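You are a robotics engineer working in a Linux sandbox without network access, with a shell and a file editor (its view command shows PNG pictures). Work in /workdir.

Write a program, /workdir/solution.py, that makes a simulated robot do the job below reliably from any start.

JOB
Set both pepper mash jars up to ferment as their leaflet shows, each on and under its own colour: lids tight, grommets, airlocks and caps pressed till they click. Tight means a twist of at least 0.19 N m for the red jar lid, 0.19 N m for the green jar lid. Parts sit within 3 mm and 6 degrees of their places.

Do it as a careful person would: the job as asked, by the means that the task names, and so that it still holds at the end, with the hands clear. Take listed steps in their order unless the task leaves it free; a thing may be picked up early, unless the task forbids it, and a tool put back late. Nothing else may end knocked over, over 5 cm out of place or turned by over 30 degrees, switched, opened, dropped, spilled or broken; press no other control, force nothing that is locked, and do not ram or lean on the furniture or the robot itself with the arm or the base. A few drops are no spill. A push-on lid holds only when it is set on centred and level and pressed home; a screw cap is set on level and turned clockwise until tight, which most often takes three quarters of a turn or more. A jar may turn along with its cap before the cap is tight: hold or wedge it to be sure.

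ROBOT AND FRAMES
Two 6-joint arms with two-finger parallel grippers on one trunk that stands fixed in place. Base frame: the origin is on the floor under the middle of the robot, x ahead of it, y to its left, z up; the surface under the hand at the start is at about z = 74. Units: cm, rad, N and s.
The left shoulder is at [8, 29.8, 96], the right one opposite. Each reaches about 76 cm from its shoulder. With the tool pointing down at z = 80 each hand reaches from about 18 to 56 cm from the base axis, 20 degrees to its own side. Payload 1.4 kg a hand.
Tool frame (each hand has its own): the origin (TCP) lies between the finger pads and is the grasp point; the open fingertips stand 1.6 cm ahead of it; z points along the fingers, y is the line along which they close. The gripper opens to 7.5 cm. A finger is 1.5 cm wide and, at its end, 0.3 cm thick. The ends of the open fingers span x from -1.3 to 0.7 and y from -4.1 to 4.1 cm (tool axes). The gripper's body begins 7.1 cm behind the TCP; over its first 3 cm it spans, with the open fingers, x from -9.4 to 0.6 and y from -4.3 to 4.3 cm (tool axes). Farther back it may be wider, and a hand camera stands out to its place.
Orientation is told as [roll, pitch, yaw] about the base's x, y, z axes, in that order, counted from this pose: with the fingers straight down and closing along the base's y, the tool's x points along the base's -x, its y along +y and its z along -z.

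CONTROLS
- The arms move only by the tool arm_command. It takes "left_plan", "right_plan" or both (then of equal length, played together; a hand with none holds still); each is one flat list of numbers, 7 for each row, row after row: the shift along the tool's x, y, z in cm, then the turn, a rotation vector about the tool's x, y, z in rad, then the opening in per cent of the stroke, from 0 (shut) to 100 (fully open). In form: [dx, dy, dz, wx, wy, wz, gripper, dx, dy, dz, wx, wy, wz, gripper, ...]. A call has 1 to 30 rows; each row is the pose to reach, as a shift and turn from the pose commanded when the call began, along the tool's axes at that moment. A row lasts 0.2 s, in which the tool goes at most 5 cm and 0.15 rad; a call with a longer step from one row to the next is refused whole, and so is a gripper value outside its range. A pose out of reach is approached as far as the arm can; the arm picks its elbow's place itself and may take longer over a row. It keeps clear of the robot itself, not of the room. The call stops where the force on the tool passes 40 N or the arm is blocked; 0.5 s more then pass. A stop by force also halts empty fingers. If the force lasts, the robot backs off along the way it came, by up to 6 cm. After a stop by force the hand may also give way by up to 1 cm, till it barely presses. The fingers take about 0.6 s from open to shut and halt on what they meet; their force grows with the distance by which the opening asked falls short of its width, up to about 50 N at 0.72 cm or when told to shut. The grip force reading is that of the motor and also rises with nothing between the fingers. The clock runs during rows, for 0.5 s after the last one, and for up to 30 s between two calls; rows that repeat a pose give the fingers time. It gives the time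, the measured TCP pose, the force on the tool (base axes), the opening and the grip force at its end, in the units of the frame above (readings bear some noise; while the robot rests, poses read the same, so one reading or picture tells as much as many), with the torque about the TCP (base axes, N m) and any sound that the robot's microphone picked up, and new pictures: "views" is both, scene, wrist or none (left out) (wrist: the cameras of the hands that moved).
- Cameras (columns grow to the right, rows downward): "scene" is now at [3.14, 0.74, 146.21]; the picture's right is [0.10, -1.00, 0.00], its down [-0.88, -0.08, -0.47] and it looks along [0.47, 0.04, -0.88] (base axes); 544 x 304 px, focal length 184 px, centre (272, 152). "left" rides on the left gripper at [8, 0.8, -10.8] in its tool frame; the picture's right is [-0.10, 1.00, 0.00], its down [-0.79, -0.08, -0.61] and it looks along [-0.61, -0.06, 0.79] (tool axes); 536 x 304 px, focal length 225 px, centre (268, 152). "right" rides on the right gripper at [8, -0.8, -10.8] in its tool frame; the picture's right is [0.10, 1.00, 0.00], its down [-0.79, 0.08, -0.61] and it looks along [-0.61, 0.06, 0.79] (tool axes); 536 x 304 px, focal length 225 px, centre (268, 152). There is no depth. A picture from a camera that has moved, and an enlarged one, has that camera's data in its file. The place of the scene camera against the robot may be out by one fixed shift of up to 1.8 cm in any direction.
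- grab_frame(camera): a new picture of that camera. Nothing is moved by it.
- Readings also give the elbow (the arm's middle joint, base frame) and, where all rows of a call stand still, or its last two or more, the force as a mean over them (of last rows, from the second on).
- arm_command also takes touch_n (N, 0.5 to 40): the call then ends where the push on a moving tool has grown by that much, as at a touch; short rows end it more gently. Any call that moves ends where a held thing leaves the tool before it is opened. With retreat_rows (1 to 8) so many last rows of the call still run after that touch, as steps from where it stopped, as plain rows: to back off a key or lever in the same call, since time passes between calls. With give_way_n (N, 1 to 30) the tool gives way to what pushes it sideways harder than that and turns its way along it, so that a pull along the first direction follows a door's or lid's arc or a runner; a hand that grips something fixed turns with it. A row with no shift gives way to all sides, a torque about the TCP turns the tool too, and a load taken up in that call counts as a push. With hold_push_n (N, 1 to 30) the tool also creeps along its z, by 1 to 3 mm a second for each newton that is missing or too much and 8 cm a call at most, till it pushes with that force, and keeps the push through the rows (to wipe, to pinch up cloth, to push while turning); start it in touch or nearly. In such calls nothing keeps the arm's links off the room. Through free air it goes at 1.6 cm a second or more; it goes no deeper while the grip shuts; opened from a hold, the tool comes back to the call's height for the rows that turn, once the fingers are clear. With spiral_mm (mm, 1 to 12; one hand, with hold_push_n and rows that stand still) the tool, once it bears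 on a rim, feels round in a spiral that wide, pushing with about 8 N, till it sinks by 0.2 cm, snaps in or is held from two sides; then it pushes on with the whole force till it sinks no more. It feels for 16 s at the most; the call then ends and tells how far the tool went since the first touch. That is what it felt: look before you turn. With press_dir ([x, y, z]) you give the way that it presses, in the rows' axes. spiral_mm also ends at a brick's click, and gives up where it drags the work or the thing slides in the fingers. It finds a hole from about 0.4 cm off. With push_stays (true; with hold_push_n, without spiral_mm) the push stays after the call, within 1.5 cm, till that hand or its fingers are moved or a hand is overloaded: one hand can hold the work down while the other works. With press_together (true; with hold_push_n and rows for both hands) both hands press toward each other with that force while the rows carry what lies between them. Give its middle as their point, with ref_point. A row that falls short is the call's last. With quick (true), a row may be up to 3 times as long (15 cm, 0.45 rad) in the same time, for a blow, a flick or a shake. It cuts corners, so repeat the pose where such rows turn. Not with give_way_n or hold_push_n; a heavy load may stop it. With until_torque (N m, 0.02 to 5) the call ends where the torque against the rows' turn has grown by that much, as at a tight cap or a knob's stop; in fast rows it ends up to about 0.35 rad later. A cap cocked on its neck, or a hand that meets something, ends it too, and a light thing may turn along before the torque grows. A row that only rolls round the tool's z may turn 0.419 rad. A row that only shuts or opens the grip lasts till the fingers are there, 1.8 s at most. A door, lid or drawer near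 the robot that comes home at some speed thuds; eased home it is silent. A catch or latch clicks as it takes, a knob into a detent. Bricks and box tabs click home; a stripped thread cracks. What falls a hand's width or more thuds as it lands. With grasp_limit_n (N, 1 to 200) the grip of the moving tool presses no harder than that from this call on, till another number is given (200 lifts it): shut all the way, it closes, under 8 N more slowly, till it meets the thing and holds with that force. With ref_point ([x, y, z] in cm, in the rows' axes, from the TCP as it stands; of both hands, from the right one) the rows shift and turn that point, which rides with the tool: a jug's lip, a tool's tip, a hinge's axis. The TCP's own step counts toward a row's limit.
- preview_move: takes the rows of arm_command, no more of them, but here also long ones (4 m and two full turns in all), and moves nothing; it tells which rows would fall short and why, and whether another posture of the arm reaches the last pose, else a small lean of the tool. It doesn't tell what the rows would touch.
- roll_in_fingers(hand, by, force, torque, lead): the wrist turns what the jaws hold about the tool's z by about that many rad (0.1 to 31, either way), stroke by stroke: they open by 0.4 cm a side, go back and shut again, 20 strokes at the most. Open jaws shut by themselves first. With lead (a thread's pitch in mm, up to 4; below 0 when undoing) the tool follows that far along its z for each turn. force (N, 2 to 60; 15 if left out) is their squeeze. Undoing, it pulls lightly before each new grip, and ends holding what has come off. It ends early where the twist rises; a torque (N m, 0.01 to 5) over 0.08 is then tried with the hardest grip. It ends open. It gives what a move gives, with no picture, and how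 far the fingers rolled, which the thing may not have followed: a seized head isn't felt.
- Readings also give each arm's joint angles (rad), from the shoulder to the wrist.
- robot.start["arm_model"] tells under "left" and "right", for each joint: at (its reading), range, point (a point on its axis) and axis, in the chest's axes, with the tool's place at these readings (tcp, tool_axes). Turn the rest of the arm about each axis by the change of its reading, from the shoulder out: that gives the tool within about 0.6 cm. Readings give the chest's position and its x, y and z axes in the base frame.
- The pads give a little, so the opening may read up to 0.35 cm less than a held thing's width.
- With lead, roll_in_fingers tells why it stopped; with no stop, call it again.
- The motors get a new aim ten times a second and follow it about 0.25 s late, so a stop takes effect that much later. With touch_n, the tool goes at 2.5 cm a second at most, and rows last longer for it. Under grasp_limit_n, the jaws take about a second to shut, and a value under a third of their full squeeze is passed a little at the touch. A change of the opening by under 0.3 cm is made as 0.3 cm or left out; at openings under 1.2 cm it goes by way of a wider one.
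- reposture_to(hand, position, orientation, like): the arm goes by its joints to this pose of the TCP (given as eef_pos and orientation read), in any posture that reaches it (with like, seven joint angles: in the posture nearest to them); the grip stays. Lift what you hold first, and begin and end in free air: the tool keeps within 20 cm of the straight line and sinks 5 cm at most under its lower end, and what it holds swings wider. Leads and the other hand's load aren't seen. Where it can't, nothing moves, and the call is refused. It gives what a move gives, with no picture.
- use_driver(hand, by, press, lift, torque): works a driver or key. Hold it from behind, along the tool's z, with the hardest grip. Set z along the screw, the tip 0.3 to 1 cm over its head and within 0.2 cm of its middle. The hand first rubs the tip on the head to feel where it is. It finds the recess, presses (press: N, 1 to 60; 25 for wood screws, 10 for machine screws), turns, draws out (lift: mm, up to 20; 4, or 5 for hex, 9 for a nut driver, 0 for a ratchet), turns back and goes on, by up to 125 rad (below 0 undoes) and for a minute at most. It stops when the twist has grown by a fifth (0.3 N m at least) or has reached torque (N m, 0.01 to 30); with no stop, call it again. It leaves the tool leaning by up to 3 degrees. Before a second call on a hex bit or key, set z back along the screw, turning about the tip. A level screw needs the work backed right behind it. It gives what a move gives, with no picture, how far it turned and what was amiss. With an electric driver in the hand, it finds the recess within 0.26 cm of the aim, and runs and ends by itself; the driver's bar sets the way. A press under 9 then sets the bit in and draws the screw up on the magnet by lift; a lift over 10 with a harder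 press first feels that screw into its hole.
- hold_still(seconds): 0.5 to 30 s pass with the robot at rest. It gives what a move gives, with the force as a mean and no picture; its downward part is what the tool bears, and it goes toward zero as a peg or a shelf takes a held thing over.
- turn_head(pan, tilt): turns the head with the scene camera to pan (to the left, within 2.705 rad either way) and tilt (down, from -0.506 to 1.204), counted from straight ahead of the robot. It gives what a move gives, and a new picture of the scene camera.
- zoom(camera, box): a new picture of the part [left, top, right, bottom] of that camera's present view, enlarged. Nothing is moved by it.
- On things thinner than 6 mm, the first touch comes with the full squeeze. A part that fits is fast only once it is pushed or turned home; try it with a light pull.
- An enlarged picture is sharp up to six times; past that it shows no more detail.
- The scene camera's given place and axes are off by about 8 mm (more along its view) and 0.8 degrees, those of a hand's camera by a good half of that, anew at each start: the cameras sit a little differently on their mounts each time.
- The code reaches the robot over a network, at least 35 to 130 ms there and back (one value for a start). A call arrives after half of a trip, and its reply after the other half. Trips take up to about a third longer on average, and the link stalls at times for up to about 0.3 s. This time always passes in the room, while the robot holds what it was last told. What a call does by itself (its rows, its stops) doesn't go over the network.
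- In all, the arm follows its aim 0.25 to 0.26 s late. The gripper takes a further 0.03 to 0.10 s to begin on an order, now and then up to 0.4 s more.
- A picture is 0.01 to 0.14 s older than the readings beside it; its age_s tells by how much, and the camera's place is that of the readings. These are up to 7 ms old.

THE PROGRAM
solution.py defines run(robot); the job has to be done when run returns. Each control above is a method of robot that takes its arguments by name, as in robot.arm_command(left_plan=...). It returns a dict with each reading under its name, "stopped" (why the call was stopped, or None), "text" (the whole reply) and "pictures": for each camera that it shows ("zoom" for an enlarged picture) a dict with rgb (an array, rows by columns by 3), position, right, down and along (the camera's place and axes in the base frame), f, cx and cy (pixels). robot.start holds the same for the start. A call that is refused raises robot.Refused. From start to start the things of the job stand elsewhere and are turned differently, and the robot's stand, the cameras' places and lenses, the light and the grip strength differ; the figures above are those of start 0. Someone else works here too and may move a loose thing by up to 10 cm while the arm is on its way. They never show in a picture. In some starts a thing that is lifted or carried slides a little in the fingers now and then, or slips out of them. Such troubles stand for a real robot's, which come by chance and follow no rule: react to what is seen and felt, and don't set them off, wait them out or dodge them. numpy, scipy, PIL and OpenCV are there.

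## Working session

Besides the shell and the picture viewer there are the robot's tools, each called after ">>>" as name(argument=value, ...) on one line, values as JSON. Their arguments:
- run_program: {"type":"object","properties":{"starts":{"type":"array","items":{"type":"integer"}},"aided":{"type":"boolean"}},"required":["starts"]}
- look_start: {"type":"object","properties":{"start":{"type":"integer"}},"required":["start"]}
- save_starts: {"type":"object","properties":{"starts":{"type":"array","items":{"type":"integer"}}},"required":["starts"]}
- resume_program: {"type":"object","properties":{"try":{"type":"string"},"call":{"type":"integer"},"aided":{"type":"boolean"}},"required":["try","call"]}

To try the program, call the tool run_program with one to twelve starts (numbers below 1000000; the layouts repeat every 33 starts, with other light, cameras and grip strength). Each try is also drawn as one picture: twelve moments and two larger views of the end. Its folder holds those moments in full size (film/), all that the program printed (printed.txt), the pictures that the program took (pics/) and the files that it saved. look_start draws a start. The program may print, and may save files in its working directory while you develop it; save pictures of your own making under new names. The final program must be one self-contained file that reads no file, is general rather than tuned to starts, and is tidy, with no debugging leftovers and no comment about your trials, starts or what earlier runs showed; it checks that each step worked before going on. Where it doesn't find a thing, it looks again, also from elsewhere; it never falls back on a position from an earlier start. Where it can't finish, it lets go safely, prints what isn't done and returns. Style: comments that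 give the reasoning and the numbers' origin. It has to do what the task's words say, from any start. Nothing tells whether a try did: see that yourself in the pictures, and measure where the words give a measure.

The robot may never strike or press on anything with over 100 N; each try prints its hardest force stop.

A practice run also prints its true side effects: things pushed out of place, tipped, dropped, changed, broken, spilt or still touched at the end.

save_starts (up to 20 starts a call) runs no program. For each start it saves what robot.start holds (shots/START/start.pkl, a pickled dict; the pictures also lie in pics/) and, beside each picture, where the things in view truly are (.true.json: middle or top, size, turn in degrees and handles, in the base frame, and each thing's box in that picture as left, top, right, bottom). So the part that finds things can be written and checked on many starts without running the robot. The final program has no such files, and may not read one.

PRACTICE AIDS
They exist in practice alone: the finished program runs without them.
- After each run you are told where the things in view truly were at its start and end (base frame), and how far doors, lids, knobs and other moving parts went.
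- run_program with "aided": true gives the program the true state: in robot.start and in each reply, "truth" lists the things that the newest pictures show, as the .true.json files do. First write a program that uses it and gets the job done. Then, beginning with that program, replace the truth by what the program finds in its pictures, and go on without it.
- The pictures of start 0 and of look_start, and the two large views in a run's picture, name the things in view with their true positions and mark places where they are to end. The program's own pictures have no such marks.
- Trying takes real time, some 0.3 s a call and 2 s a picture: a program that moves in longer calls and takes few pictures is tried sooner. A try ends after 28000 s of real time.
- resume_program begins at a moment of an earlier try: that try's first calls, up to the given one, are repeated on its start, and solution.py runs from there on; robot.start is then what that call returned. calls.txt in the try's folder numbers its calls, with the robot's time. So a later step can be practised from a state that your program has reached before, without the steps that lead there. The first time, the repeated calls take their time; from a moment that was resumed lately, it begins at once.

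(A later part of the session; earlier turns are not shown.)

```bash
cd /workdir && wc -l src/*.py && cat src/j_job.py src/k_fit.py
```

```text
    13 src/a_head.py
   142 src/b_kin.py
   117 src/c_shapes.py
   134 src/d_belief.py
   309 src/e_vision.py
   163 src/f_survey.py
   254 src/g_hand.py
   304 src/h_bench.py
   164 src/i_grips.py
   194 src/j_job.py
   295 src/k_fit.py
    74 src/l_run.py
  2163 total


# ---------------------------------------------------------------------------
# Picking a part up and putting it down
# ---------------------------------------------------------------------------

JAR_WEIGHT = 2.9  # N, from how far the joints give under it; the other parts are too light to tell


def has_slid(hand):
    """Less than this is made up for by the aim; more calls for a new grip."""
    slide = offset_from(hand.held.local, inverse(hand.taken), carry(hand.taken, PINCH))
    return np.linalg.norm(slide[:3]) > 0.8 or abs(slide[4]) > np.radians(12)


def least_share(bench, thing):
    """The share of met edges under which a thing isn't where it is thought to be.

    Glass meets fewer of them, and so does what the fingers or other parts cover.
    """
    return 0.42 if bench.loose(thing) and thing.kind not in ("jar", "weight", "stand") else 0.25


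def see(bench, hand, part, *host, wide=False):
    """Looks at the part and its host, and once more with a wider search if one doesn't show.

    The glass of a jar may hardly show, so the stand bears witness for a jar that is in it.
    """
    witnesses = [thing.parent if thing.kind == "jar" else thing for thing in host]
    for attempt in range(2):
        met = bench.look(hand, part, *host, wide=wide or attempt > 0)
        missing = [thing for thing in [part] + witnesses if met.get(thing, 1.0) < least_share(bench, thing)]
        if not missing:
            if hand.held and has_slid(hand):
                raise Trouble(f"the {part.name} has slid in the fingers")
            return met
        for thing in missing:
            if thing is part and not bench.loose(part):
                bench.belief.loosen(part, spread(0.4, 0.3, 4, 6))
            else:
                bench.belief.loosen(bench.stack(thing)[0], spread(0.8, 0, 0, 5))
    if bench.loose(missing[0]):
        bench.known.remove(missing[0])
    raise Trouble(f"the {missing[0].name} is not where it should be")


def lookout(bench, hand, part, tool):
    """A pose back from the grip that shows the whole part, with the fingers higher than any loose jar.

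    It is as like the grip as may be, since the errors of the joints change with the posture.
    """
    outward = (part.middle - YAW_AXIS * [1, hand.side, 1])[:2]
    plain = tool_pose(tool[:3, 3], np.arctan2(*outward[::-1]), np.radians([20, 50]))
    turned = np.concatenate([[tool]] + [between(tool, pose, [0.3, 0.6, 1.0]) for pose in plain])
    poses = np.concatenate([shift(z=up) @ turned @ shift(z=-back) for back in (7, 10, 13, 16) for up in (0, 2, 4, 6)])
    q, margin = hand.reach(poses)
    room = bench.clearance(hand, q, hand.opening)
    view = View(hand.picture, hand.camera)
    skin = carry(hand.pose @ inverse(poses) @ part.pose, part.shape.skin())  # as it would stand before the camera
    score = np.minimum(margin / 0.15, 1) + np.minimum(room / 2.5, 1) + np.minimum(poses[:, 2, 3] - 86, 0) / 6
    score += 3 * view.inside(view.project(skin), 15).mean(1) - 9 * ((margin < 0.03) | (room < 0.3))
    score -= np.linalg.norm(poses[:, :3, 3] - tool[:3, 3], axis=1) / 50 + np.linalg.norm(poses[:, :3, :3] - tool[:3, :3], axis=(1, 2))
    return poses[np.argmax(score)]


def close_on(hand, part, grip):
    hand.grip(0, min(grip.squeeze, 6))  # under 8 N the fingers close slowly and jolt nothing
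    if grip.squeeze > 6:
        hand.grip(0, grip.squeeze)
    pinched, closing = carry(part.pose, grip.height * UP), hand.pose[:3, 1]
    pose, skew, extra = part.pose, 0.0, 0.15 * grip.width
    if grip.skews.any():
        # A barrel that is taken askew turns square to the pads as far as the gap tells; they are 2 cm wide.
        skew = wrap(np.arctan2(pose[1, 2], pose[0, 2]) - np.arctan2(closing[1], closing[0]) - np.pi / 2, np.pi)
        widest = grip.width * (1 / np.cos(skew) - 1) + 2.0 * abs(np.tan(skew))
        pose = nudged(pose, np.r_[np.zeros(5), -skew * np.clip(1 - (hand.gap - grip.width) / widest, 0, 1)], pinched)
        extra += widest
    if not 0.6 * grip.width < hand.gap < grip.width + extra:
        hand.grip(grip.opening)
        raise Trouble(f"the fingers missed the {part.name}")
    centred = frame(p=closing * (closing @ (hand.pose[:3, 3] - pinched))) @ pose
    part.put(hand, centred, np.r_[0.15, 0.05, 0.15, np.radians([1.5, 2.5, 1.5]) + 0.2 * abs(skew)])
    hand.held, hand.grasp, hand.taken, hand.dropped = part, grip, inverse(part.local), False


def pick_up(bench, hand, part, grip, hold):
    bench.make_way(hand)
    hand.opening = grip.opening
    bench.travel(hand, lookout(bench, hand, part, part.pose @ hold))
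    bench.belief.loosen(part, spread(0.15, 0, 0, 2))
    see(bench, hand, part, wide=True)
    # Someone may have moved it meanwhile, so it is looked at before the fingers come down beside it.
    tips = carry(part.pose @ hold, finger_points(grip.opening))[..., 2].min()
    for over in (carry(part.pose, part.shape.skin())[:, 2].max() + 0.7 - tips, 0.7):
        tool, spare = shift(z=over) @ part.pose @ hold, [bench.top] + bench.stack(part)
        if over == 0.7 or ease(bench, hand, tool, grip.opening, spare) > 0:
            bench.travel(hand, tool, spare)
            see(bench, hand, part)
    hand.take_aim(part.pose @ hold, PINCH, 0.7, within=0.08)
    hand.sink(PINCH, carry(part.pose @ hold, PINCH)[2], within=0.12, stride=0.45)
    close_on(hand, part, grip)
    hand.load = JAR_WEIGHT * (part.kind == "jar")
    hand.glide(shift(z=2.5) @ hand.pose, speed=5)
    see(bench, hand, part)


def let_go(hand, parent, sigma, by=1.3):
    part = hand.held
    pose = part.pose
    hand.held, hand.load = None, 0.0
    hand.grip(hand.grasp.width + by)
    part.put(parent, pose, sigma)


def withdraw(hand):
    hand.glide(shift(z=2.0) @ hand.pose @ shift(z=-1.5), speed=6)


def put_down(bench, hand, spots):
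    """Puts the held part down at the one of the spots that suits the hand best.

    One that has swung far in the fingers may have to be set on its edge and tip the last bit.
    """
    part, opening = hand.held, hand.grasp.width + 1.3
    poses = spun(spots[:, None], SPINS).reshape(-1, 4, 4)
    skin, fingers = carry(part.local, part.shape.skin()), finger_points(opening).reshape(-1, 3)
    for hold in between(inverse(part.local), hand.taken, [0, 0.4, 0.7, 1]):
        tools = poses @ hold
        bottom, tips = ((tools[:, 2, :3] @ points.T).min(1) for points in (skin, fingers))
        tools[:, 2, 3] = TABLE_Z - np.minimum(bottom, tips - 0.15)
        fall = np.maximum(bottom - tips + 0.15, 0)
        score = ease(bench, hand, tools, opening, [bench.top]) * np.exp(-fall / 0.3) * (fall < 2.5)
        if score.max() > 0:
            break
    else:
        raise Trouble(f"there is no place to put the {part.name} down")
    tool, pose = tools[np.argmax(score)], poses[np.argmax(score)]
    bench.travel(hand, shift(z=2.0) @ tool)
    bench.look(hand, part, wide=True)
    points = np.r_[carry(part.local, part.shape.skin()), fingers]
    lowest = points[np.argmin(points @ hand.pose[2, :3])]
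    hand.glide(shift(z=TABLE_Z + 0.5 - carry(tool, lowest)[2]) @ tool, speed=4)
    hand.load = 0.0
    hand.sink(lowest, TABLE_Z - 0.25, within=0.15, stride=0.4)
    pose[:2, 3] = part.pose[:2, 3]
    let_go(hand, bench.table, np.zeros(6))
    part.put(bench.table, pose, spread(0.3, 0.02, 0.2, 6))
    withdraw(hand)


def movable(bench):
    return [part for part in bench.known if part.kind in STANDING and bench.loose(part)]


def set_aside(bench, part):
    hand, grip, hold, spot = plan_move(bench, part, None)
    pick_up(bench, hand, part, grip, hold)
    put_down(bench, hand, spot[None])


def clear_the_way(bench):
    """Parts that the finished jars would cut off are fetched out while that can still be done."""
    for part in movable(bench):
        with bench.imagine(more=bench.to_come):
            later = pick_ease(bench, part)
        if part.kind != "jar" and later < 0.2 and pick_ease(bench, part) > max(1.5 * later, 0):
            set_aside(bench, part)


def make_room(bench, part):
    """Sets aside a neighbour that keeps the fingers from the part."""
    for other in sorted(movable(bench), key=lambda other: np.linalg.norm(other.middle - part.middle))[:5]:
        with bench.imagine(less=[other]):
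            helps = other is not part and pick_ease(bench, part) > 0
        if helps and pick_ease(bench, other) > 0:
            return set_aside(bench, other)


def fetch(bench, seat):
    """Gives a hand that holds the part for the seat in such a way that it reaches the seat."""
    for _ in range(4):
        parts = [part for part in bench.known if part.kind == seat.kind and part.colour in (seat.colour, None)
                 and (bench.loose(part) or part is seat.part)]
        if not parts:
            raise Trouble(f"no {seat.kind} is to be seen")
        part = min(parts, key=lambda part: np.linalg.norm(part.middle - seat.at(0)[:3, 3]) + 99 * (pick_ease(bench, part) <= 0))
        if pick_ease(bench, part) <= 0:
            make_room(bench, part)
        hand, grip, hold, spot = plan_move(bench, part, seat, shun=0.4 * seat.failures)
        pick_up(bench, hand, part, grip, hold)
        if spot is None:
            return hand
        put_down(bench, hand, spot[None])
    raise Trouble(f"no grip on the {part.name} reaches its place")


# ---------------------------------------------------------------------------
# Fitting a part
# ---------------------------------------------------------------------------

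# The leaflet's steps: the part, what it goes on, and heights of its bottom over that thing's
# bottom, measured in pictures: where it first can touch, under which it surely has gone in,
# to which it is lowered, and where it is home.
STEPS = [("jar", "stand", 3.15, 2.65, 1.1, 1.2), ("weight", "jar", 9.15, 8.65, 5.9, 5.82),
         ("lid", "jar", 9.15, 8.8, 8.6, 7.8), ("grommet", "lid", 1.73, 1.55, 1.25, 1.31),
         ("airlock", "grommet", 1.5, 0.9, -0.2, -0.15), ("bell", "airlock", 6.7, 6.2, 5.2, 3.1),
         ("cap", "airlock", 6.7, 6.35, 5.9, 5.85)]
BORE = {"weight": 2.12, "bell": 1.55}  # the radius of the mouth that a part is sunk into
PLAY = {"jar": 0.1, "weight": 0.5, "bell": 0.15}  # how far a part that is home can be off its seat's axis
# Where a part is tried in turn, in cm from where the pictures put its seat. A jar is also turned,
# since pictures tell its turn to 2 degrees or so and its pocket allows no more.
PECKS = [(0, 0)] * 2 + [(r * np.cos(2.4 * i), r * np.sin(2.4 * i)) for i, r in enumerate(np.linspace(0.1, 0.3, 11))]
JAR_PECKS = [(0, 0)] * 4 + PECKS[:-4]
JAR_TURNS = np.radians([0, 3.5, -3.5, 0, 7, -7, 0, 2.5, -2.5, 0, 2.5, -2.5, 0])
LET_SINK = 0.45  # how far the fingers open in a mouth
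FINGERTIPS = Grip(1.3, 0, 1.52)  # on a grommet or a cap; this far apart they stand beside the grommet's hole
PUSHES = (8, 17, 22, 27, 32)  # N; the fits click at 20 N at the most
# The twist is read from the motors. A lid that runs free reads 0.08 to 0.2 N m, mostly friction
# of the joints, so a reading that has grown by 0.3 N m is well over the 0.19 N m that are asked for.
FREE_TWIST, RISE, TIGHT = 0.14, 0.11, 0.3


class Seat:
    """The place of one part."""

    def __init__(self, colour, under, kind, mouth, inside, release, home):
        self.colour, self.under, self.kind = colour, under, kind
        self.mouth, self.inside, self.release, self.home = mouth, inside, release, home
        self.centre = shift(POCKET_X * (1 if colour == "green" else -1), POCKET_Y) if kind == "jar" else np.eye(4)
        self.part, self.failures = None, 0
        self.fast = self.done = False  # fast: the part has clicked in or is on its thread

    @property
    def host(self):
        return self.under.part if isinstance(self.under, Seat) else self.under

    def at(self, height):
        return self.host.pose @ self.centre @ frame(p=np.multiply.outer(height, UP))

    def miss(self):
        """The part's distance from the seat's axis, its height in the host, and its tilt in degrees."""
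        pose = inverse(self.at(0)) @ self.part.pose
        return np.hypot(*pose[:2, 3]), pose[2, 3], np.degrees(np.arccos(min(pose[2, 2], 1.0)))

    def has_taken(self):
        """Whether the part is far enough in to be left there."""
        off, height, tilt = self.miss()
        return self.fast or (off < 0.35 + PLAY.get(self.kind, 0) and height < self.inside + 0.15 and tilt < 12)

    def settle(self, height, doubt=0.02):
        """A part that is in stands upright on the seat's axis, more exactly than a picture can tell."""
        own, play = inverse(self.at(0)) @ self.part.pose, PLAY.get(self.kind, 0.01)
        yaw = np.arctan2(own[1, 0], own[0, 0])
        if self.kind == "jar":  # square to its pocket
            yaw, own[:2, 3] = yaw - wrap(yaw, np.pi / 2), 0.6 * own[:2, 3]
        own = frame(turn(2, yaw), np.r_[np.clip(own[:2, 3], -play, play), height])
        self.part.put(self.host, self.at(0) @ own, spread(0.6 * min(play, 0.15), doubt, 0.05, 1.0))


class Fitting:
    """One hand at work at a seat."""

    def __init__(self, bench, seat):
        self.bench, self.seat, self.stack = bench, seat, bench.stack(seat.host)
        self.hand = self.hold = None  # the tool's pose in the part's frame
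        self.spin = self.stroke = 0.0
        self.jar = seat
        while self.jar.kind != "jar":
            self.jar = self.jar.under

    def tool(self, height, turned=0.0):
        """The tool's pose with the part at that height, and turned clockwise by so much."""
        return spun(self.seat.at(height), self.spin - turned) @ self.hold

    @property
    def bottom(self):
        return inverse(self.hold)[:3, 3]

    @property
    def height(self):
        return carry(inverse(self.seat.at(0)) @ self.hand.pose, self.bottom)[2]

    def look(self, wide=False):
        part = self.seat.part
        met = see(self.bench, self.hand, part, self.seat.host, wide=wide)
        if self.hand.held:
            self.hold = inverse(part.local)
        return met

    def shaken(self):
        """After a touch, the part may have slid in the fingers, the jar in its pocket and the stand on the table."""
        self.bench.belief.loosen(self.stack[0], spread(0.04, 0, 0, 0.3))
        if self.hand.held:
            self.bench.belief.loosen(self.seat.part, SLIDE / 2)
        if self.jar.done:
            self.jar.settle(self.jar.home)

    def choose_spin(self, opening):
        seat = self.seat
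        spins = np.arange(4) * np.pi / 2 if seat.kind == "jar" else SPINS
        score = np.minimum(*[ease(self.bench, self.hand, spun(seat.at(height), spins) @ self.hold, opening, self.stack + [seat.part])
                             for height in (seat.release, seat.mouth + 1.5)])
        if seat.kind == "lid":  # as long a stroke as the arm makes with ease
            strokes = np.minimum.accumulate([np.roll(score, steps) for steps in range(19)])
            steps = max(np.count_nonzero(strokes.max(1) > 0.45) - 1, 4)
            score, self.stroke = strokes[steps], steps * SPINS[1]
        if score.max() <= 0:
            raise Trouble(f"the hand can't get at the place of the {seat.part.name}")
        self.spin = spins[np.argmax(score)]

    def lowest(self):
        """How low the part can be taken. The fingers must keep off the rim of a mouth, also as they open."""
        seat = self.seat
        if seat.kind not in BORE:
            return seat.release
        slices = finger_points(self.hand.grasp.width + LET_SINK)
        fingers = carry(self.hold, np.linspace(slices[:, :-1], slices[:, 1:], 8).reshape(-1, 3))
        too_wide = fingers[np.hypot(fingers[:, 0], fingers[:, 1]) > BORE[seat.kind] - 0.25]
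        return max(seat.release, seat.mouth - too_wide[:, 2].min() + (0.7 if seat.kind == "bell" else 0.1))

    def take_aim(self, height, over, aside=(0, 0), within=0.05):
        """Hovers over the height till a picture shows that nothing is left to correct."""
        for _ in range(3):
            self.look()
            if not self.hand.take_aim(shift(*aside) @ self.tool(height), self.bottom, over, within):
                break

    def bring(self):
        """Fetches the part and lowers it into the mouth. If it stays on the rim, it is lifted and aimed anew."""
        bench, seat = self.bench, self.seat
        hand = self.hand = fetch(bench, seat)
        for either in bench.hands:
            either.sounds = ""
        seat.part, self.hold = hand.held, inverse(hand.held.local)
        self.choose_spin(hand.grasp.opening)
        bench.travel(hand, self.tool(seat.mouth + 1.6))
        self.shaken()
        bench.belief.loosen(seat.part, SLIDE)
        self.look(wide=True)
        for aside, self.spin in zip(JAR_PECKS if seat.kind == "jar" else PECKS, self.spin + JAR_TURNS * (seat.kind == "jar")):
            hand.glide(self.tool(seat.mouth + 0.6), speed=3)
            self.take_aim(seat.mouth, 0.6, aside, 0.05 if seat.kind in ("grommet", "jar") else 0.07)
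            hand.sink(self.bottom, seat.at(max(seat.inside - 0.4, seat.release))[2, 3], within=0.12)
            if seat.kind == "airlock":  # its stem is a tight fit all the way
                self.push(PUSHES[0])
            if self.height < seat.inside:
                break
            self.shaken()
        else:
            if seat.kind != "grommet":  # which finds its hole from this near once it is free
                raise Trouble(f"the {seat.part.name} doesn't go in")
        hand.load = 0.0
        if seat.kind == "weight":
            self.centre()
        elif self.height > self.lowest() + 0.2 and seat.kind != "airlock":
            hand.glide(self.tool(self.lowest()), speed=1.5)

    def centre(self):
        """Holds the part low in the jar and on its axis. It has 6 mm of play there, so only the aim centres it."""
        seat = self.seat
        self.hand.glide(self.tool(self.lowest() + 0.25), speed=1.5)
        for attempt in range(8):
            self.look()
            if seat.miss()[0] < 0.05 + 0.015 * attempt:
                return
            self.hand.trim(self.bottom, seat.at(0)[:3, 3])
        raise Trouble(f"the {seat.part.name} doesn't come to the middle")

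    def return_to(self, grip, opening):
        """Brings empty fingers to where they hold or press the part in the seat."""
        bench, seat = self.bench, self.seat
        score = np.array([seat_ease(bench, hand, grip, seat) * (1 + 0.5 * (hand is self.hand)) for hand in bench.hands])
        side, lean, _ = np.unravel_index(np.argmax(score), score.shape)
        hand = self.hand = bench.hands[side]
        self.hold, hand.opening = grip.holds[lean], opening
        self.choose_spin(opening)
        bench.make_way(hand)
        bench.travel(hand, self.tool(seat.miss()[1] + 1.1))
        self.look(wide=True)
        height = seat.miss()[1]
        hand.take_aim(self.tool(height), self.bottom, 0.8, within=0.08)
        hand.sink(self.bottom, seat.at(height)[2, 3], within=0.15)

    def take_hold(self):
        """Shuts the fingers on the part in the seat, which is round, so its turn can be set at will."""
        part = self.seat.part
        part.pose = spun(frame(self.seat.at(0)[:3, :3], part.pose[:3, 3]), self.spin)
        close_on(self.hand, part, STANDING[part.kind][0])
        self.hold = inverse(part.local)

    def push(self, force):
        """Presses down and lets up in one call, since a call that ends pressed counts as blocked."""
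        share = np.array([0.2, 0.4, 0.6, 0.8, 1, 1, 1, 1, 0.75, 0.5, 0.25, 0])
        start = self.height
        heights = start + (min(start, self.seat.home) - 0.15 - start) * np.maximum.accumulate(share)
        try:
            self.hand.follow(self.hand.reach(self.tool(heights))[0], push=force * share, at=self.bottom)
        except Overload:
            pass  # the arm has given all that it can in this posture
        self.shaken()

    def press_home(self):
        for force in PUSHES:
            self.push(force)
            self.seat.fast |= any("snap" in hand.sounds for hand in self.bench.hands)
            if self.seat.fast:
                return
        raise Trouble(f"the {self.seat.part.name} hasn't clicked")

    def twist(self):
        hand = self.hand
        return (hand.moment + np.cross(hand.pose[:3, 3] - self.seat.part.middle, hand.force) / 100)[2]

    def screw(self):
        """Turns the lid in small steps till it is tight. The pocket holds the square jar,
        and a push of 8 N keeps the lid on its thread and the stand on the table."""
        hand, hold = self.hand, self.hold
        turned, strained, free = 0.0, 0.0, [FREE_TWIST] * 3
        self.seat.fast = True
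        hand.follow(np.tile(hand.angles, (4, 1)), push=np.array([1.5, 3, 4.5, 6]), at=self.bottom)  # a jolt would shift the weight
        while len(free) < 130:  # three turns
            if turned > self.stroke - 0.03:
                self.release()
                self.look()
                self.hold, back = hold, np.linspace(turned, 0, int(turned / 0.13) + 2)
                hand.follow(hand.reach(self.tool(self.seat.miss()[1], back))[0])
                self.take_hold()
                turned = 0.0
            step = min(0.05 if strained else 0.14, self.stroke - turned)
            hand.follow(hand.reach(self.tool(self.height, turned + step * np.array([0.5, 1.0])))[0], push=8, at=self.bottom)
            turned += step
            rise = self.twist() - np.median(free)
            if rise < RISE:
                free.append(self.twist())
            strained = strained + step if rise > RISE or (strained and turned < 0.2) else 0.0
            # If the twist stays up without growing, the stand has begun to slide round.
            if rise > TIGHT or (strained > 0.5 and rise > 0.2):
                return
            if strained > 0.8:
                break
        raise Trouble(f"the {self.seat.part.name} doesn't get tight")

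    def release(self):
        hand, seat = self.hand, self.seat
        if seat.kind == "lid":
            hand.follow(np.tile(hand.angles, (2, 1)), push=np.array([4, 0]), at=self.bottom)
            let_go(hand, seat.host, np.zeros(6), by=2)
            seat.settle(seat.miss()[1], doubt=0.15)
            self.bench.belief.loosen(self.stack[0], spread(0.1, 0, 0, 1))
        elif seat.kind in BORE:  # the part sinks home by itself
            let_go(hand, seat.host, np.zeros(6), by=LET_SINK)
            seat.settle(seat.home, doubt=0.2)
            hand.glide(shift(z=2.5) @ hand.pose, speed=2.5)
        else:
            let_go(hand, seat.host, spread(0.08, 0.15, 2, 1))
        self.shaken()

    def check(self):
        """A part that is down in its seat is upright and centred by it, so its height tells most."""
        seat = self.seat
        withdraw(self.hand)
        self.look()
        off, height, tilt = seat.miss()
        if abs(height - seat.home) > (0.4 if seat.kind == "lid" else 0.6) or off > 0.7 or tilt > 10:
            raise Trouble(f"the {seat.part.name} doesn't sit right")
        seat.settle(height if seat.kind in ("lid", "cap") else seat.home, doubt=0.04)
        seat.done = True


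def fit_part(bench, seat):
    """Does one step of the leaflet for one jar, or finishes it after a try that broke off."""
    work, kind = Fitting(bench, seat), seat.kind
    if not (seat.part in bench.known and seat.has_taken()) or kind in ("jar", "weight", "bell"):
        work.bring()
    elif kind in ("lid", "airlock"):
        work.return_to(STANDING[kind][0], STANDING[kind][0].opening)
        work.take_hold()
    if kind == "lid":
        work.screw()
    elif kind == "airlock":
        work.press_home()
    if work.hand:
        work.release()
    if kind in ("grommet", "cap"):
        if work.hand:
            withdraw(work.hand)
        work.return_to(FINGERTIPS, FINGERTIPS.width)
        work.press_home()
    work.check()
```

```bash
cd /workdir && cat src/i_grips.py src/l_run.py tmp/e9.py tmp/far.py
```

```text
# ---------------------------------------------------------------------------
# Choosing a hand and a grip that suit both the part's place and its goal
# ---------------------------------------------------------------------------

SPINS = np.radians(np.arange(0, 360, 6))
LEANS = np.arange(0, 81, 5)


class Grip:
    """A way to hold a part across its axis, at several leans of the fingers against that axis.

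    Where the part stands, the fingertips are at the given height over its bottom. Where it
    lies, they pinch that height of its axis and reach past it by depth; they close level but
    for one of the rolls, and square to the axis but for one of the skews.
    """

    def __init__(self, width, squeeze, height, leans=LEANS, depth=None, rolls=(), skews=(0,), room=1.7):
        self.width, self.squeeze, self.height, self.opening = width, squeeze, height, min(width + room, FULL_GAP)
        self.leans, self.lying = np.radians(leans), depth is not None
        self.rolls, self.skews = np.radians(np.r_[0, rolls, np.negative(rolls)]), np.radians(skews)
        self.holds = tool_pose(np.zeros(3), 0.0, self.leans)  # the tool's poses in the part's frame
        self.holds[:, :3, 3] = height * UP - self.holds[:, :3, :3] @ PINCH
        tips = carry(self.holds, finger_points(0).reshape(-1, 3))
        if self.lying:
            side = np.sign(self.leans)
            self.holds[:, 0, 3] += side * (depth - (side[:, None] * tips[..., 0]).max(1))
        else:
            self.holds[:, 2, 3] += height - tips[..., 2].min(1)

    def tools(self, pose, any_turn=False):
        """The tool's poses on a part at that pose, by lean and by turn about the part's axis.

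        A part that is yet to be put there can have any turn, so fewer poses stand for all.
        """
        if abs(pose[2, 2]) > 0.7:
            return spun(pose, SPINS[::3] if any_turn else SPINS) @ self.holds[:, None]
        level = np.arctan2(-pose[2, 1], -pose[2, 0])  # its x then points down, and the fingers close level
        tools = spun(pose, level + np.pi * (self.leans < 0)[:, None] + self.rolls) @ self.holds[:, None]
        if any_turn:
            return tools[:, :1]
        return np.concatenate([nudged(tools, np.r_[np.zeros(5), skew], carry(pose, self.height * UP)) for skew in self.skews], 1)


# The first grip of each list also serves to fit the part; the others only draw it nearer.
# The fingertips stay clear of the table, of the lid under a grommet and of the shoulders of a
# jar. Rubber and thin parts get a light squeeze; the full one flattens a grommet to half its width.
STANDING = {"jar": [Grip(4.84, 50, 7.65)], "weight": [Grip(1.44, 30, 1.25)], "lid": [Grip(5.56, 50, 0.5)],
            "grommet": [Grip(2.38, 3, 0.72)], "airlock": [Grip(3.38, 45, 4.7)], "bell": [Grip(2.22, 15, 2.05)],
            "cap": [Grip(3.94, 20, 0.5)]}
# An airlock that lies across the arm's reach or by a wall needs fingers that close aslant. The
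# table leaves room for that if they go less deep, and most at the stem.
ACROSS = np.r_[np.arange(45, 156, 5), -np.arange(45, 156, 5)]
LYING = {"airlock": [Grip(3.38, 45, 4.6, ACROSS, depth=1.25, rolls=[10]),
                     Grip(3.38, 45, 4.45, ACROSS, depth=0.55, rolls=[8, 16, 23], room=1.2),
                     Grip(0.94, 30, 0.7, np.r_[-155:-59:5, 120:156:5], depth=0.55, rolls=[12, 24, 34, 42, 50]),
                     Grip(3.38, 45, 4.45, ACROSS, depth=0.55, rolls=[8, 14], skews=[-30, -20, 20, 30], room=2.6)]}


def grips_for(part):
    return (STANDING if part.pose[2, 2] > 0.7 else LYING)[part.kind]


def spun(pose, spins):
    return pose @ frame(turn(2, spins))


def ease(bench, hand, tools, opening, spare, limit=600):
    """How well the arm takes each of the tool poses: 1 is with ease, under 0 not at all."""
    flat = tools.reshape(-1, 4, 4)
    q, margin = hand.reach(flat)
    # Past the limits, the wrist should not be bent far aside and the fingers should close level.
    score = np.minimum((margin - 0.04) / 0.25, 1) * (1 - 0.15 * (q[:, 4] - np.pi / 2) ** 2 - 0.02 * q[:, 5] ** 2)
    score *= 1 - 0.8 * np.abs(flat[:, 2, 1])
    score[(flat[:, 2] @ np.c_[finger_points(opening).reshape(-1, 3), np.ones(96)].T).min(1) < TABLE_Z + 0.1] = -1
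    chosen = np.flatnonzero(score > 0)
    for some in np.array_split(chosen, len(chosen) // limit + 1) if len(chosen) else ():
        room = bench.clearance(hand, q[some], opening, spare)
        score[some] = np.where(room > 0.15, score[some] * (np.minimum(room / 1.5, 1) * 0.9 + 0.1 * room / FAR), room - 0.15)
    return score.reshape(tools.shape[:-2])


def seat_ease(bench, hand, grip, seat):
    """The ease of each lean and spin at the seat and just above it."""
    spare = bench.stack(seat.host)
    score = np.minimum(*(ease(bench, hand, grip.tools(seat.at(height)), grip.opening, spare)
                         for height in (seat.release, seat.mouth + 1.5)))
    if seat.kind == "lid":  # it is turned on at once, clockwise
        score = np.min([np.roll(score, steps, 1) for steps in range(7)], 0)
    return np.where(score > 0, score * lean_ease(grip), score)


def lean_ease(grip):
    """A moderate lean shows the camera most and loads the wrist least. From 77 degrees on, the lid hides the grommet."""
    best = np.radians(50 if grip.lying else 22)
    return np.where((grip.leans < 0) | (grip.leans > np.radians(76)), -1, 1 - 0.35 * (grip.leans - best) ** 2)[:, None]


def pick_ease(bench, part):
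    spare = [bench.top] + bench.stack(part)
    return max(ease(bench, hand, grip.tools(part.pose), grip.opening, spare).max()
               for grip in grips_for(part) for hand in bench.hands)


def free_spots(bench, part):
    """Poses in which the part could be put down on the table."""
    low, high = bench.extent
    poses = resting_poses(part.kind)[::3 if part.kind == "airlock" else 99]
    radius = np.linalg.norm(carry(poses[0], part.shape.skin())[:, :2], axis=1).max()
    points = level_grid(low + 6, np.minimum(high - 5, (72, 99)), 4.0).reshape(-1, 3) + UP
    for other in bench.known:
        if other is not part:
            points = points[other.shape.distance(carry(inverse(other.pose), points)) > radius + 1.2]
    return (frame(p=points * [1, 1, 0])[:, None] @ poses).reshape(-1, 4, 4)


def both(a, b):
    """The ease of two poses that are both needed."""
    return np.where(np.minimum(a, b) > 0, 0.8 * np.minimum(a, b) + 0.2 * np.maximum(a, b), 0)


def plan_move(bench, part, seat, shun=0.0):
    """Gives a hand, a grip, the tool's pose in the part's frame, and where to put the part down
    first, if at all. Without a seat, the part is only to be set aside.
    With shun, chance has that much of a say, so that a new try differs."""
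    def for_hands(tools, grip):
        return np.array([ease(bench, hand, tools, grip.opening, spare) for hand in bench.hands])

    def at_spots(grip):
        with bench.imagine(more=[] if seat else bench.to_come):
            return np.moveaxis(for_hands(np.array([grip.tools(pose, True) for pose in spots]), grip).max(3), 1, 0)

    spare, grips = [bench.top] + bench.stack(part), grips_for(part)
    seats = np.array([seat_ease(bench, hand, grips[0], seat) if seat else lean_ease(grips[0]) for hand in bench.hands])
    if not seat:
        onward = 0.0
    elif part.kind == "jar":  # square, so it fits its pocket in four ways only
        onward = np.max([np.roll(seats, quarter * len(SPINS) // 4, 2) for quarter in range(4)], 0)
    else:
        onward = seats.max(2, keepdims=True)
    score = both(for_hands(grips[0].tools(part.pose), grips[0]), onward)
    best, grip, spot = score.max(), grips[0], None
    if best < 0.4:
        spots = free_spots(bench, part)
        spots = spots[np.linalg.norm(carry(spots, [part.pivot])[:, 0] - part.middle, axis=1) > (0 if seat else 10)]
        again = at_spots(grips[0])
        then = both(again, seats.max(2)).max((1, 2))
        # Where no one stop will do, any stop that gives the next plan much choice is a gain.
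        gain = then + 0.02 * (again > 0.3).mean((1, 2))
        for rank, way in enumerate(grips):
            pick = for_hands(way.tools(part.pose), way)
            if pick.max() > 0 and best < 0.6 * 0.7 ** rank:
                stop = at_spots(way) if rank else again
                worth = both(both(pick.max(2), stop).max((1, 2)), gain) * np.where(then > 0, 0.6, 0.01) * 0.7 ** rank
                if worth.max() > best:
                    best, at = worth.max(), np.argmax(worth)
                    score, grip, spot = both(pick, stop[at][..., None]), way, spots[at]
    if score.max() <= 0:
        raise Trouble(f"the {part.name} is out of reach")
    score = score * (1 + shun * bench.random.random(score.shape))
    side, lean, spin = np.unravel_index(np.argmax(score), score.shape)
    plan_move.last = (score.max(), np.degrees(grip.leans[lean]), grips.index(grip), seats.max())
    return bench.hands[side], grip, inverse(part.pose) @ grip.tools(part.pose)[lean, spin], spot


# ---------------------------------------------------------------------------
# The job
# ---------------------------------------------------------------------------

TRIES = 6  # for each step


def free_hands(bench, seat):
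    """After a step has broken off: leaves a held part in its seat or on the table, and backs away."""
    for hand in bench.hands:
        part = hand.held
        if part:
            hand.grip(0, hand.grasp.squeeze)
            if hand.dropped or hand.gap < 0.4 * hand.grasp.width:
                let_go(hand, bench.table, np.zeros(6), by=2.5)
                bench.known.remove(part)
            elif part is seat.part and seat.has_taken():
                let_go(hand, seat.host, spread(0.1, 0.2, 2, 1))
            else:
                withdraw(hand)
                put_down(bench, hand, free_spots(bench, part))
        if bench.clearance(hand, hand.angles[None], hand.gap)[0] < 1.0:
            withdraw(hand)


def start_afresh(bench, seat):
    """Gets the hands empty and clear and checks the table. Tells whether that has worked."""
    for _ in range(3):
        try:
            free_hands(bench, seat)
            bench.survey()
            return True
        except (Trouble, bench.robot.Refused) as trouble:
            print(f"While backing off: {trouble}")
    return False


def work_through(bench, seats):
    """Does the steps in their order. Where one fails for good, the other jar is still finished."""
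    going = {"red", "green"}
    for seat in seats:
        while not seat.done and seat.colour in going:
            try:
                if bench.stand not in bench.known:
                    raise Trouble("the stand is not to be seen")
                if seat.failures < 2:
                    clear_the_way(bench)
                fit_part(bench, seat)
            except (Trouble, bench.robot.Refused) as trouble:
                print(f"{seat.colour} {seat.kind}: {trouble}")
                seat.failures += 1
                if not start_afresh(bench, seat):
                    going.clear()
                if seat.failures == TRIES:
                    going.discard(seat.colour)
    start_afresh(bench, seats[-1])


def run(robot):
    try:
        bench = Bench(robot)
    except (Trouble, robot.Refused) as trouble:
        print(f"Nothing is done, since the first look at the table failed: {trouble}")
        return
    seats = {}
    for kind, host, *heights in STEPS:
        for colour in ("red", "green"):
            seats[kind, colour] = Seat(colour, seats.get((host, colour), bench.stand), kind, *heights)
    work_through(bench, list(seats.values()))
    for seat in seats.values():
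        if not seat.done:
            print(f"Not done: the {seat.kind} of the {seat.colour} jar")
import traceback
def wrapm(cls,name,after):
    f=getattr(cls,name)
    def g(s,*a,**k):
        c=SPY[0].calls;r=f(s,*a,**k);after(s,r,SPY[0].calls-c,*a);return r
    setattr(cls,name,g)
def rep(tag,w,m=None):
    seat,hand=w.seat,w.hand;part=seat.part
    d=(inverse(seat.at(0))@part.pose);e=part.middle-seat.at(0)[:3,3];tp,th=truth_of(part),truth_of(seat.host);s=''
    if tp and th and m is not None:
        o=carry(frame(turn(2,np.radians(th['yaw']))),seat.centre[:3,3]);s='| true %s z %.2f tilt %s/%s'%((np.array(tp['centre'])-th['centre']-o)[:2],tp['foot_top_z'][0]-th['foot_top_z'][0],tp['tilt'],th['tilt'])
        if part.kind=='lid': s+=' yaw %d %d'%(tp['yaw'],th['yaw'])
    log('  %s t%.0f est %s z %.2f tilt %.1f %s'%(tag,SPY[0].clock,e[:2],d[2,3] if not hand.held and m is not None else w.height,seat.miss()[2],s),'' if m is None else '#%d met %.2f %.2f'%(NV[0],m.get(part,-1),m.get(seat.host,-1)))
W=[None];TWIST=[0]
def lean_of(h): return np.degrees(np.arccos(-h[2,2]))
wrapm(Fitting,'__init__',lambda s,r,c,*a:(W.__setitem__(0,s),log('==',s.seat.colour,s.seat.kind,'t%.0f'%SPY[0].clock,'call',SPY[0].calls)))
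wrapm(Fitting,'choose_spin',lambda s,r,c,*a:log('  at seat',s.hand.name,'lean %.0f'%lean_of(s.hold),'gap',s.hand.gap,'stroke %.0f'%np.degrees(s.stroke),'r %.0f'%np.linalg.norm(s.seat.at(0)[:2,3]-YAW_AXIS[:2]*[1,s.hand.side])))
wrapm(Fitting,'look',lambda s,r,c,*a:rep('look',s,r))
wrapm(Hand,'sink',lambda s,r,c,*a:W[0] and W[0].hand is s and W[0].seat.part and rep('sunk(aim %d, %d) %s'%(AIM[0],c,r),W[0]))
AIM=[0];wrapm(Hand,'take_aim',lambda s,r,c,*a:AIM.__setitem__(0,c))
wrapm(Fitting,'push',lambda s,r,c,*a:log('    push',a[0],'z %.2f'%s.height))
TW=[];wrapm(Fitting,'twist',lambda s,r,c,*a:TW.append(r) if not TW or TW[-1]!=r else 0)
_rel=Fitting.release
def rel(s):
    if TW: log('    twist',' '.join('%d'%(100*x) for x in TW),'z %.2f'%s.height);TW.clear()
    if s.seat.kind=='weight':
        s.bench.robot.grab_frame(camera=s.hand.name);rep('before release',s,{})
    _rel(s)
Fitting.release=rel
_pick=pick_up
def pick_up(bench,hand,part,grip,hold):
    log('  pick',part.name,part.middle,hand.name,np.array(plan_move.last),'#%d'%NV[0])
    if part.kind=='jar' and TWIST[0]: hold=spun(np.eye(4),np.radians(TWIST[0]))@hold;TWIST[0]*=-1
    _pick(bench,hand,part,grip,hold)
    t=truth_of(part)
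    if part.kind=='jar' and t: log('    jar yaw-hand lifted: est %.1f true %.1f'%(wrap(yaw_of(part.pose[:,0])-yaw_of(hand.pose[:,1]),90),wrap(t['yaw']-yaw_of(hand.pose[:,1]),90)))
    log('    picked gap',hand.gap,'hold err',offset_from(inverse(part.local),hold,PINCH)*[1,1,1,57,57,57],'t%.0f'%SPY[0].clock)
_co=close_on
def yaw_of(R): return np.degrees(np.arctan2(R[1],R[0]))
def close_on(hand,part,grip):
    t=truth_of(part)
    if part.kind=='jar' and t: log('    jar yaw-hand: est %.1f true %.1f'%(wrap(yaw_of(part.pose[:,0])-yaw_of(hand.pose[:,1]),90),wrap(t['yaw']-yaw_of(hand.pose[:,1]),90)))
    _co(hand,part,grip)
_fs=follow_slide
def follow_slide(views,part):
    a=part.local;r=_fs(views,part)
    if r: log('    SLID #%d'%(NV[0]+1),offset_from(part.local,a,PINCH)*[1,1,1,57,57,57])
    return r
_see=see;LOOKS=[0];_look=Bench.look
def look_(s,*a,**k):
    LOOKS[0]+=1;ONCE[0]=1
    try: return _look(s,*a,**k)
    finally: ONCE[0]=0
Bench.look=look_
def see(bench,hand,*things,**k):
    n=LOOKS[0];m=_see(bench,hand,*things,**k)
    if LOOKS[0]>n+1: log('    second look #%d'%NV[0],[round(float(m.get(t,-1)),2) for t in things])
    return m
_fp=fit_part
def fit_part(b,seat):
    try: _fp(b,seat)
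    except (Trouble,Overload) as e:
        log('TROUBLE',e,'#%d'%NV[0],'call',SPY[0].calls,[f.name for f in traceback.extract_tb(e.__traceback__) if f.name!='g'][2:]);raise
wrapm(Bench,'survey',lambda s,r,c,*a:log('survey #%d t%.0f missing'%(NV[0],SPY[0].clock),[p.name for p in s.parts if p not in s.known]))
def tb(s,r,c,*a): log('bearings #%d'%NV[0],'table',s.table.pose[:2,3],'stand err',[(p.middle-truth_of(p)['centre'])[:2] for p in s.known if p.kind=='stand' and truth_of(p)],[np.degrees(h.error[:6]).round(1) for h in s.hands])
wrapm(Bench,'look_round',tb)
_run=run
def run(robot):
    try: _run(Spy(robot));log('END t%.0f'%SPY[0].clock)
    except Exception: log('CRASH',traceback.format_exc())
_sa=set_aside
def set_aside(bench,part):
    log('== aside',part.name,'t%.0f'%SPY[0].clock,'call',SPY[0].calls)
    try: _sa(bench,part)
    except (Trouble,Overload) as e: log('TROUBLE',e,'#%d'%NV[0]);raise
from dev import *
b=bench_from('029_start36',19);j=part_of(b,'red jar')[0];h=b.hands[0]
print(j.middle,np.degrees(h.error[:6]),j.doubt(h),b.extent)
for height in (7.65,8.2):
  g=Grip(4.84,50,height,leans=np.arange(60,91,3));T=g.tools(j.pose)
  for i,l in enumerate(np.arange(60,91,3)):
    q,m=h.reach(T[i]);k=np.argmax(m);room=b.clearance(h,q[k:k+1],g.opening,[b.top,j])[0]
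    wr=(T[i,k]@np.r_[-HAND_CRANK,0,-HAND_LENGTH-WRIST_LINK,1])[:3]-YAW_AXIS;short=np.hypot(np.hypot(*wr[:2])-2,wr[2])-UPPER_ARM-FOREARM
    print(height,l,'margin %.3f room %.2f short %.2f'%(m[k],room,short),q[k])
```

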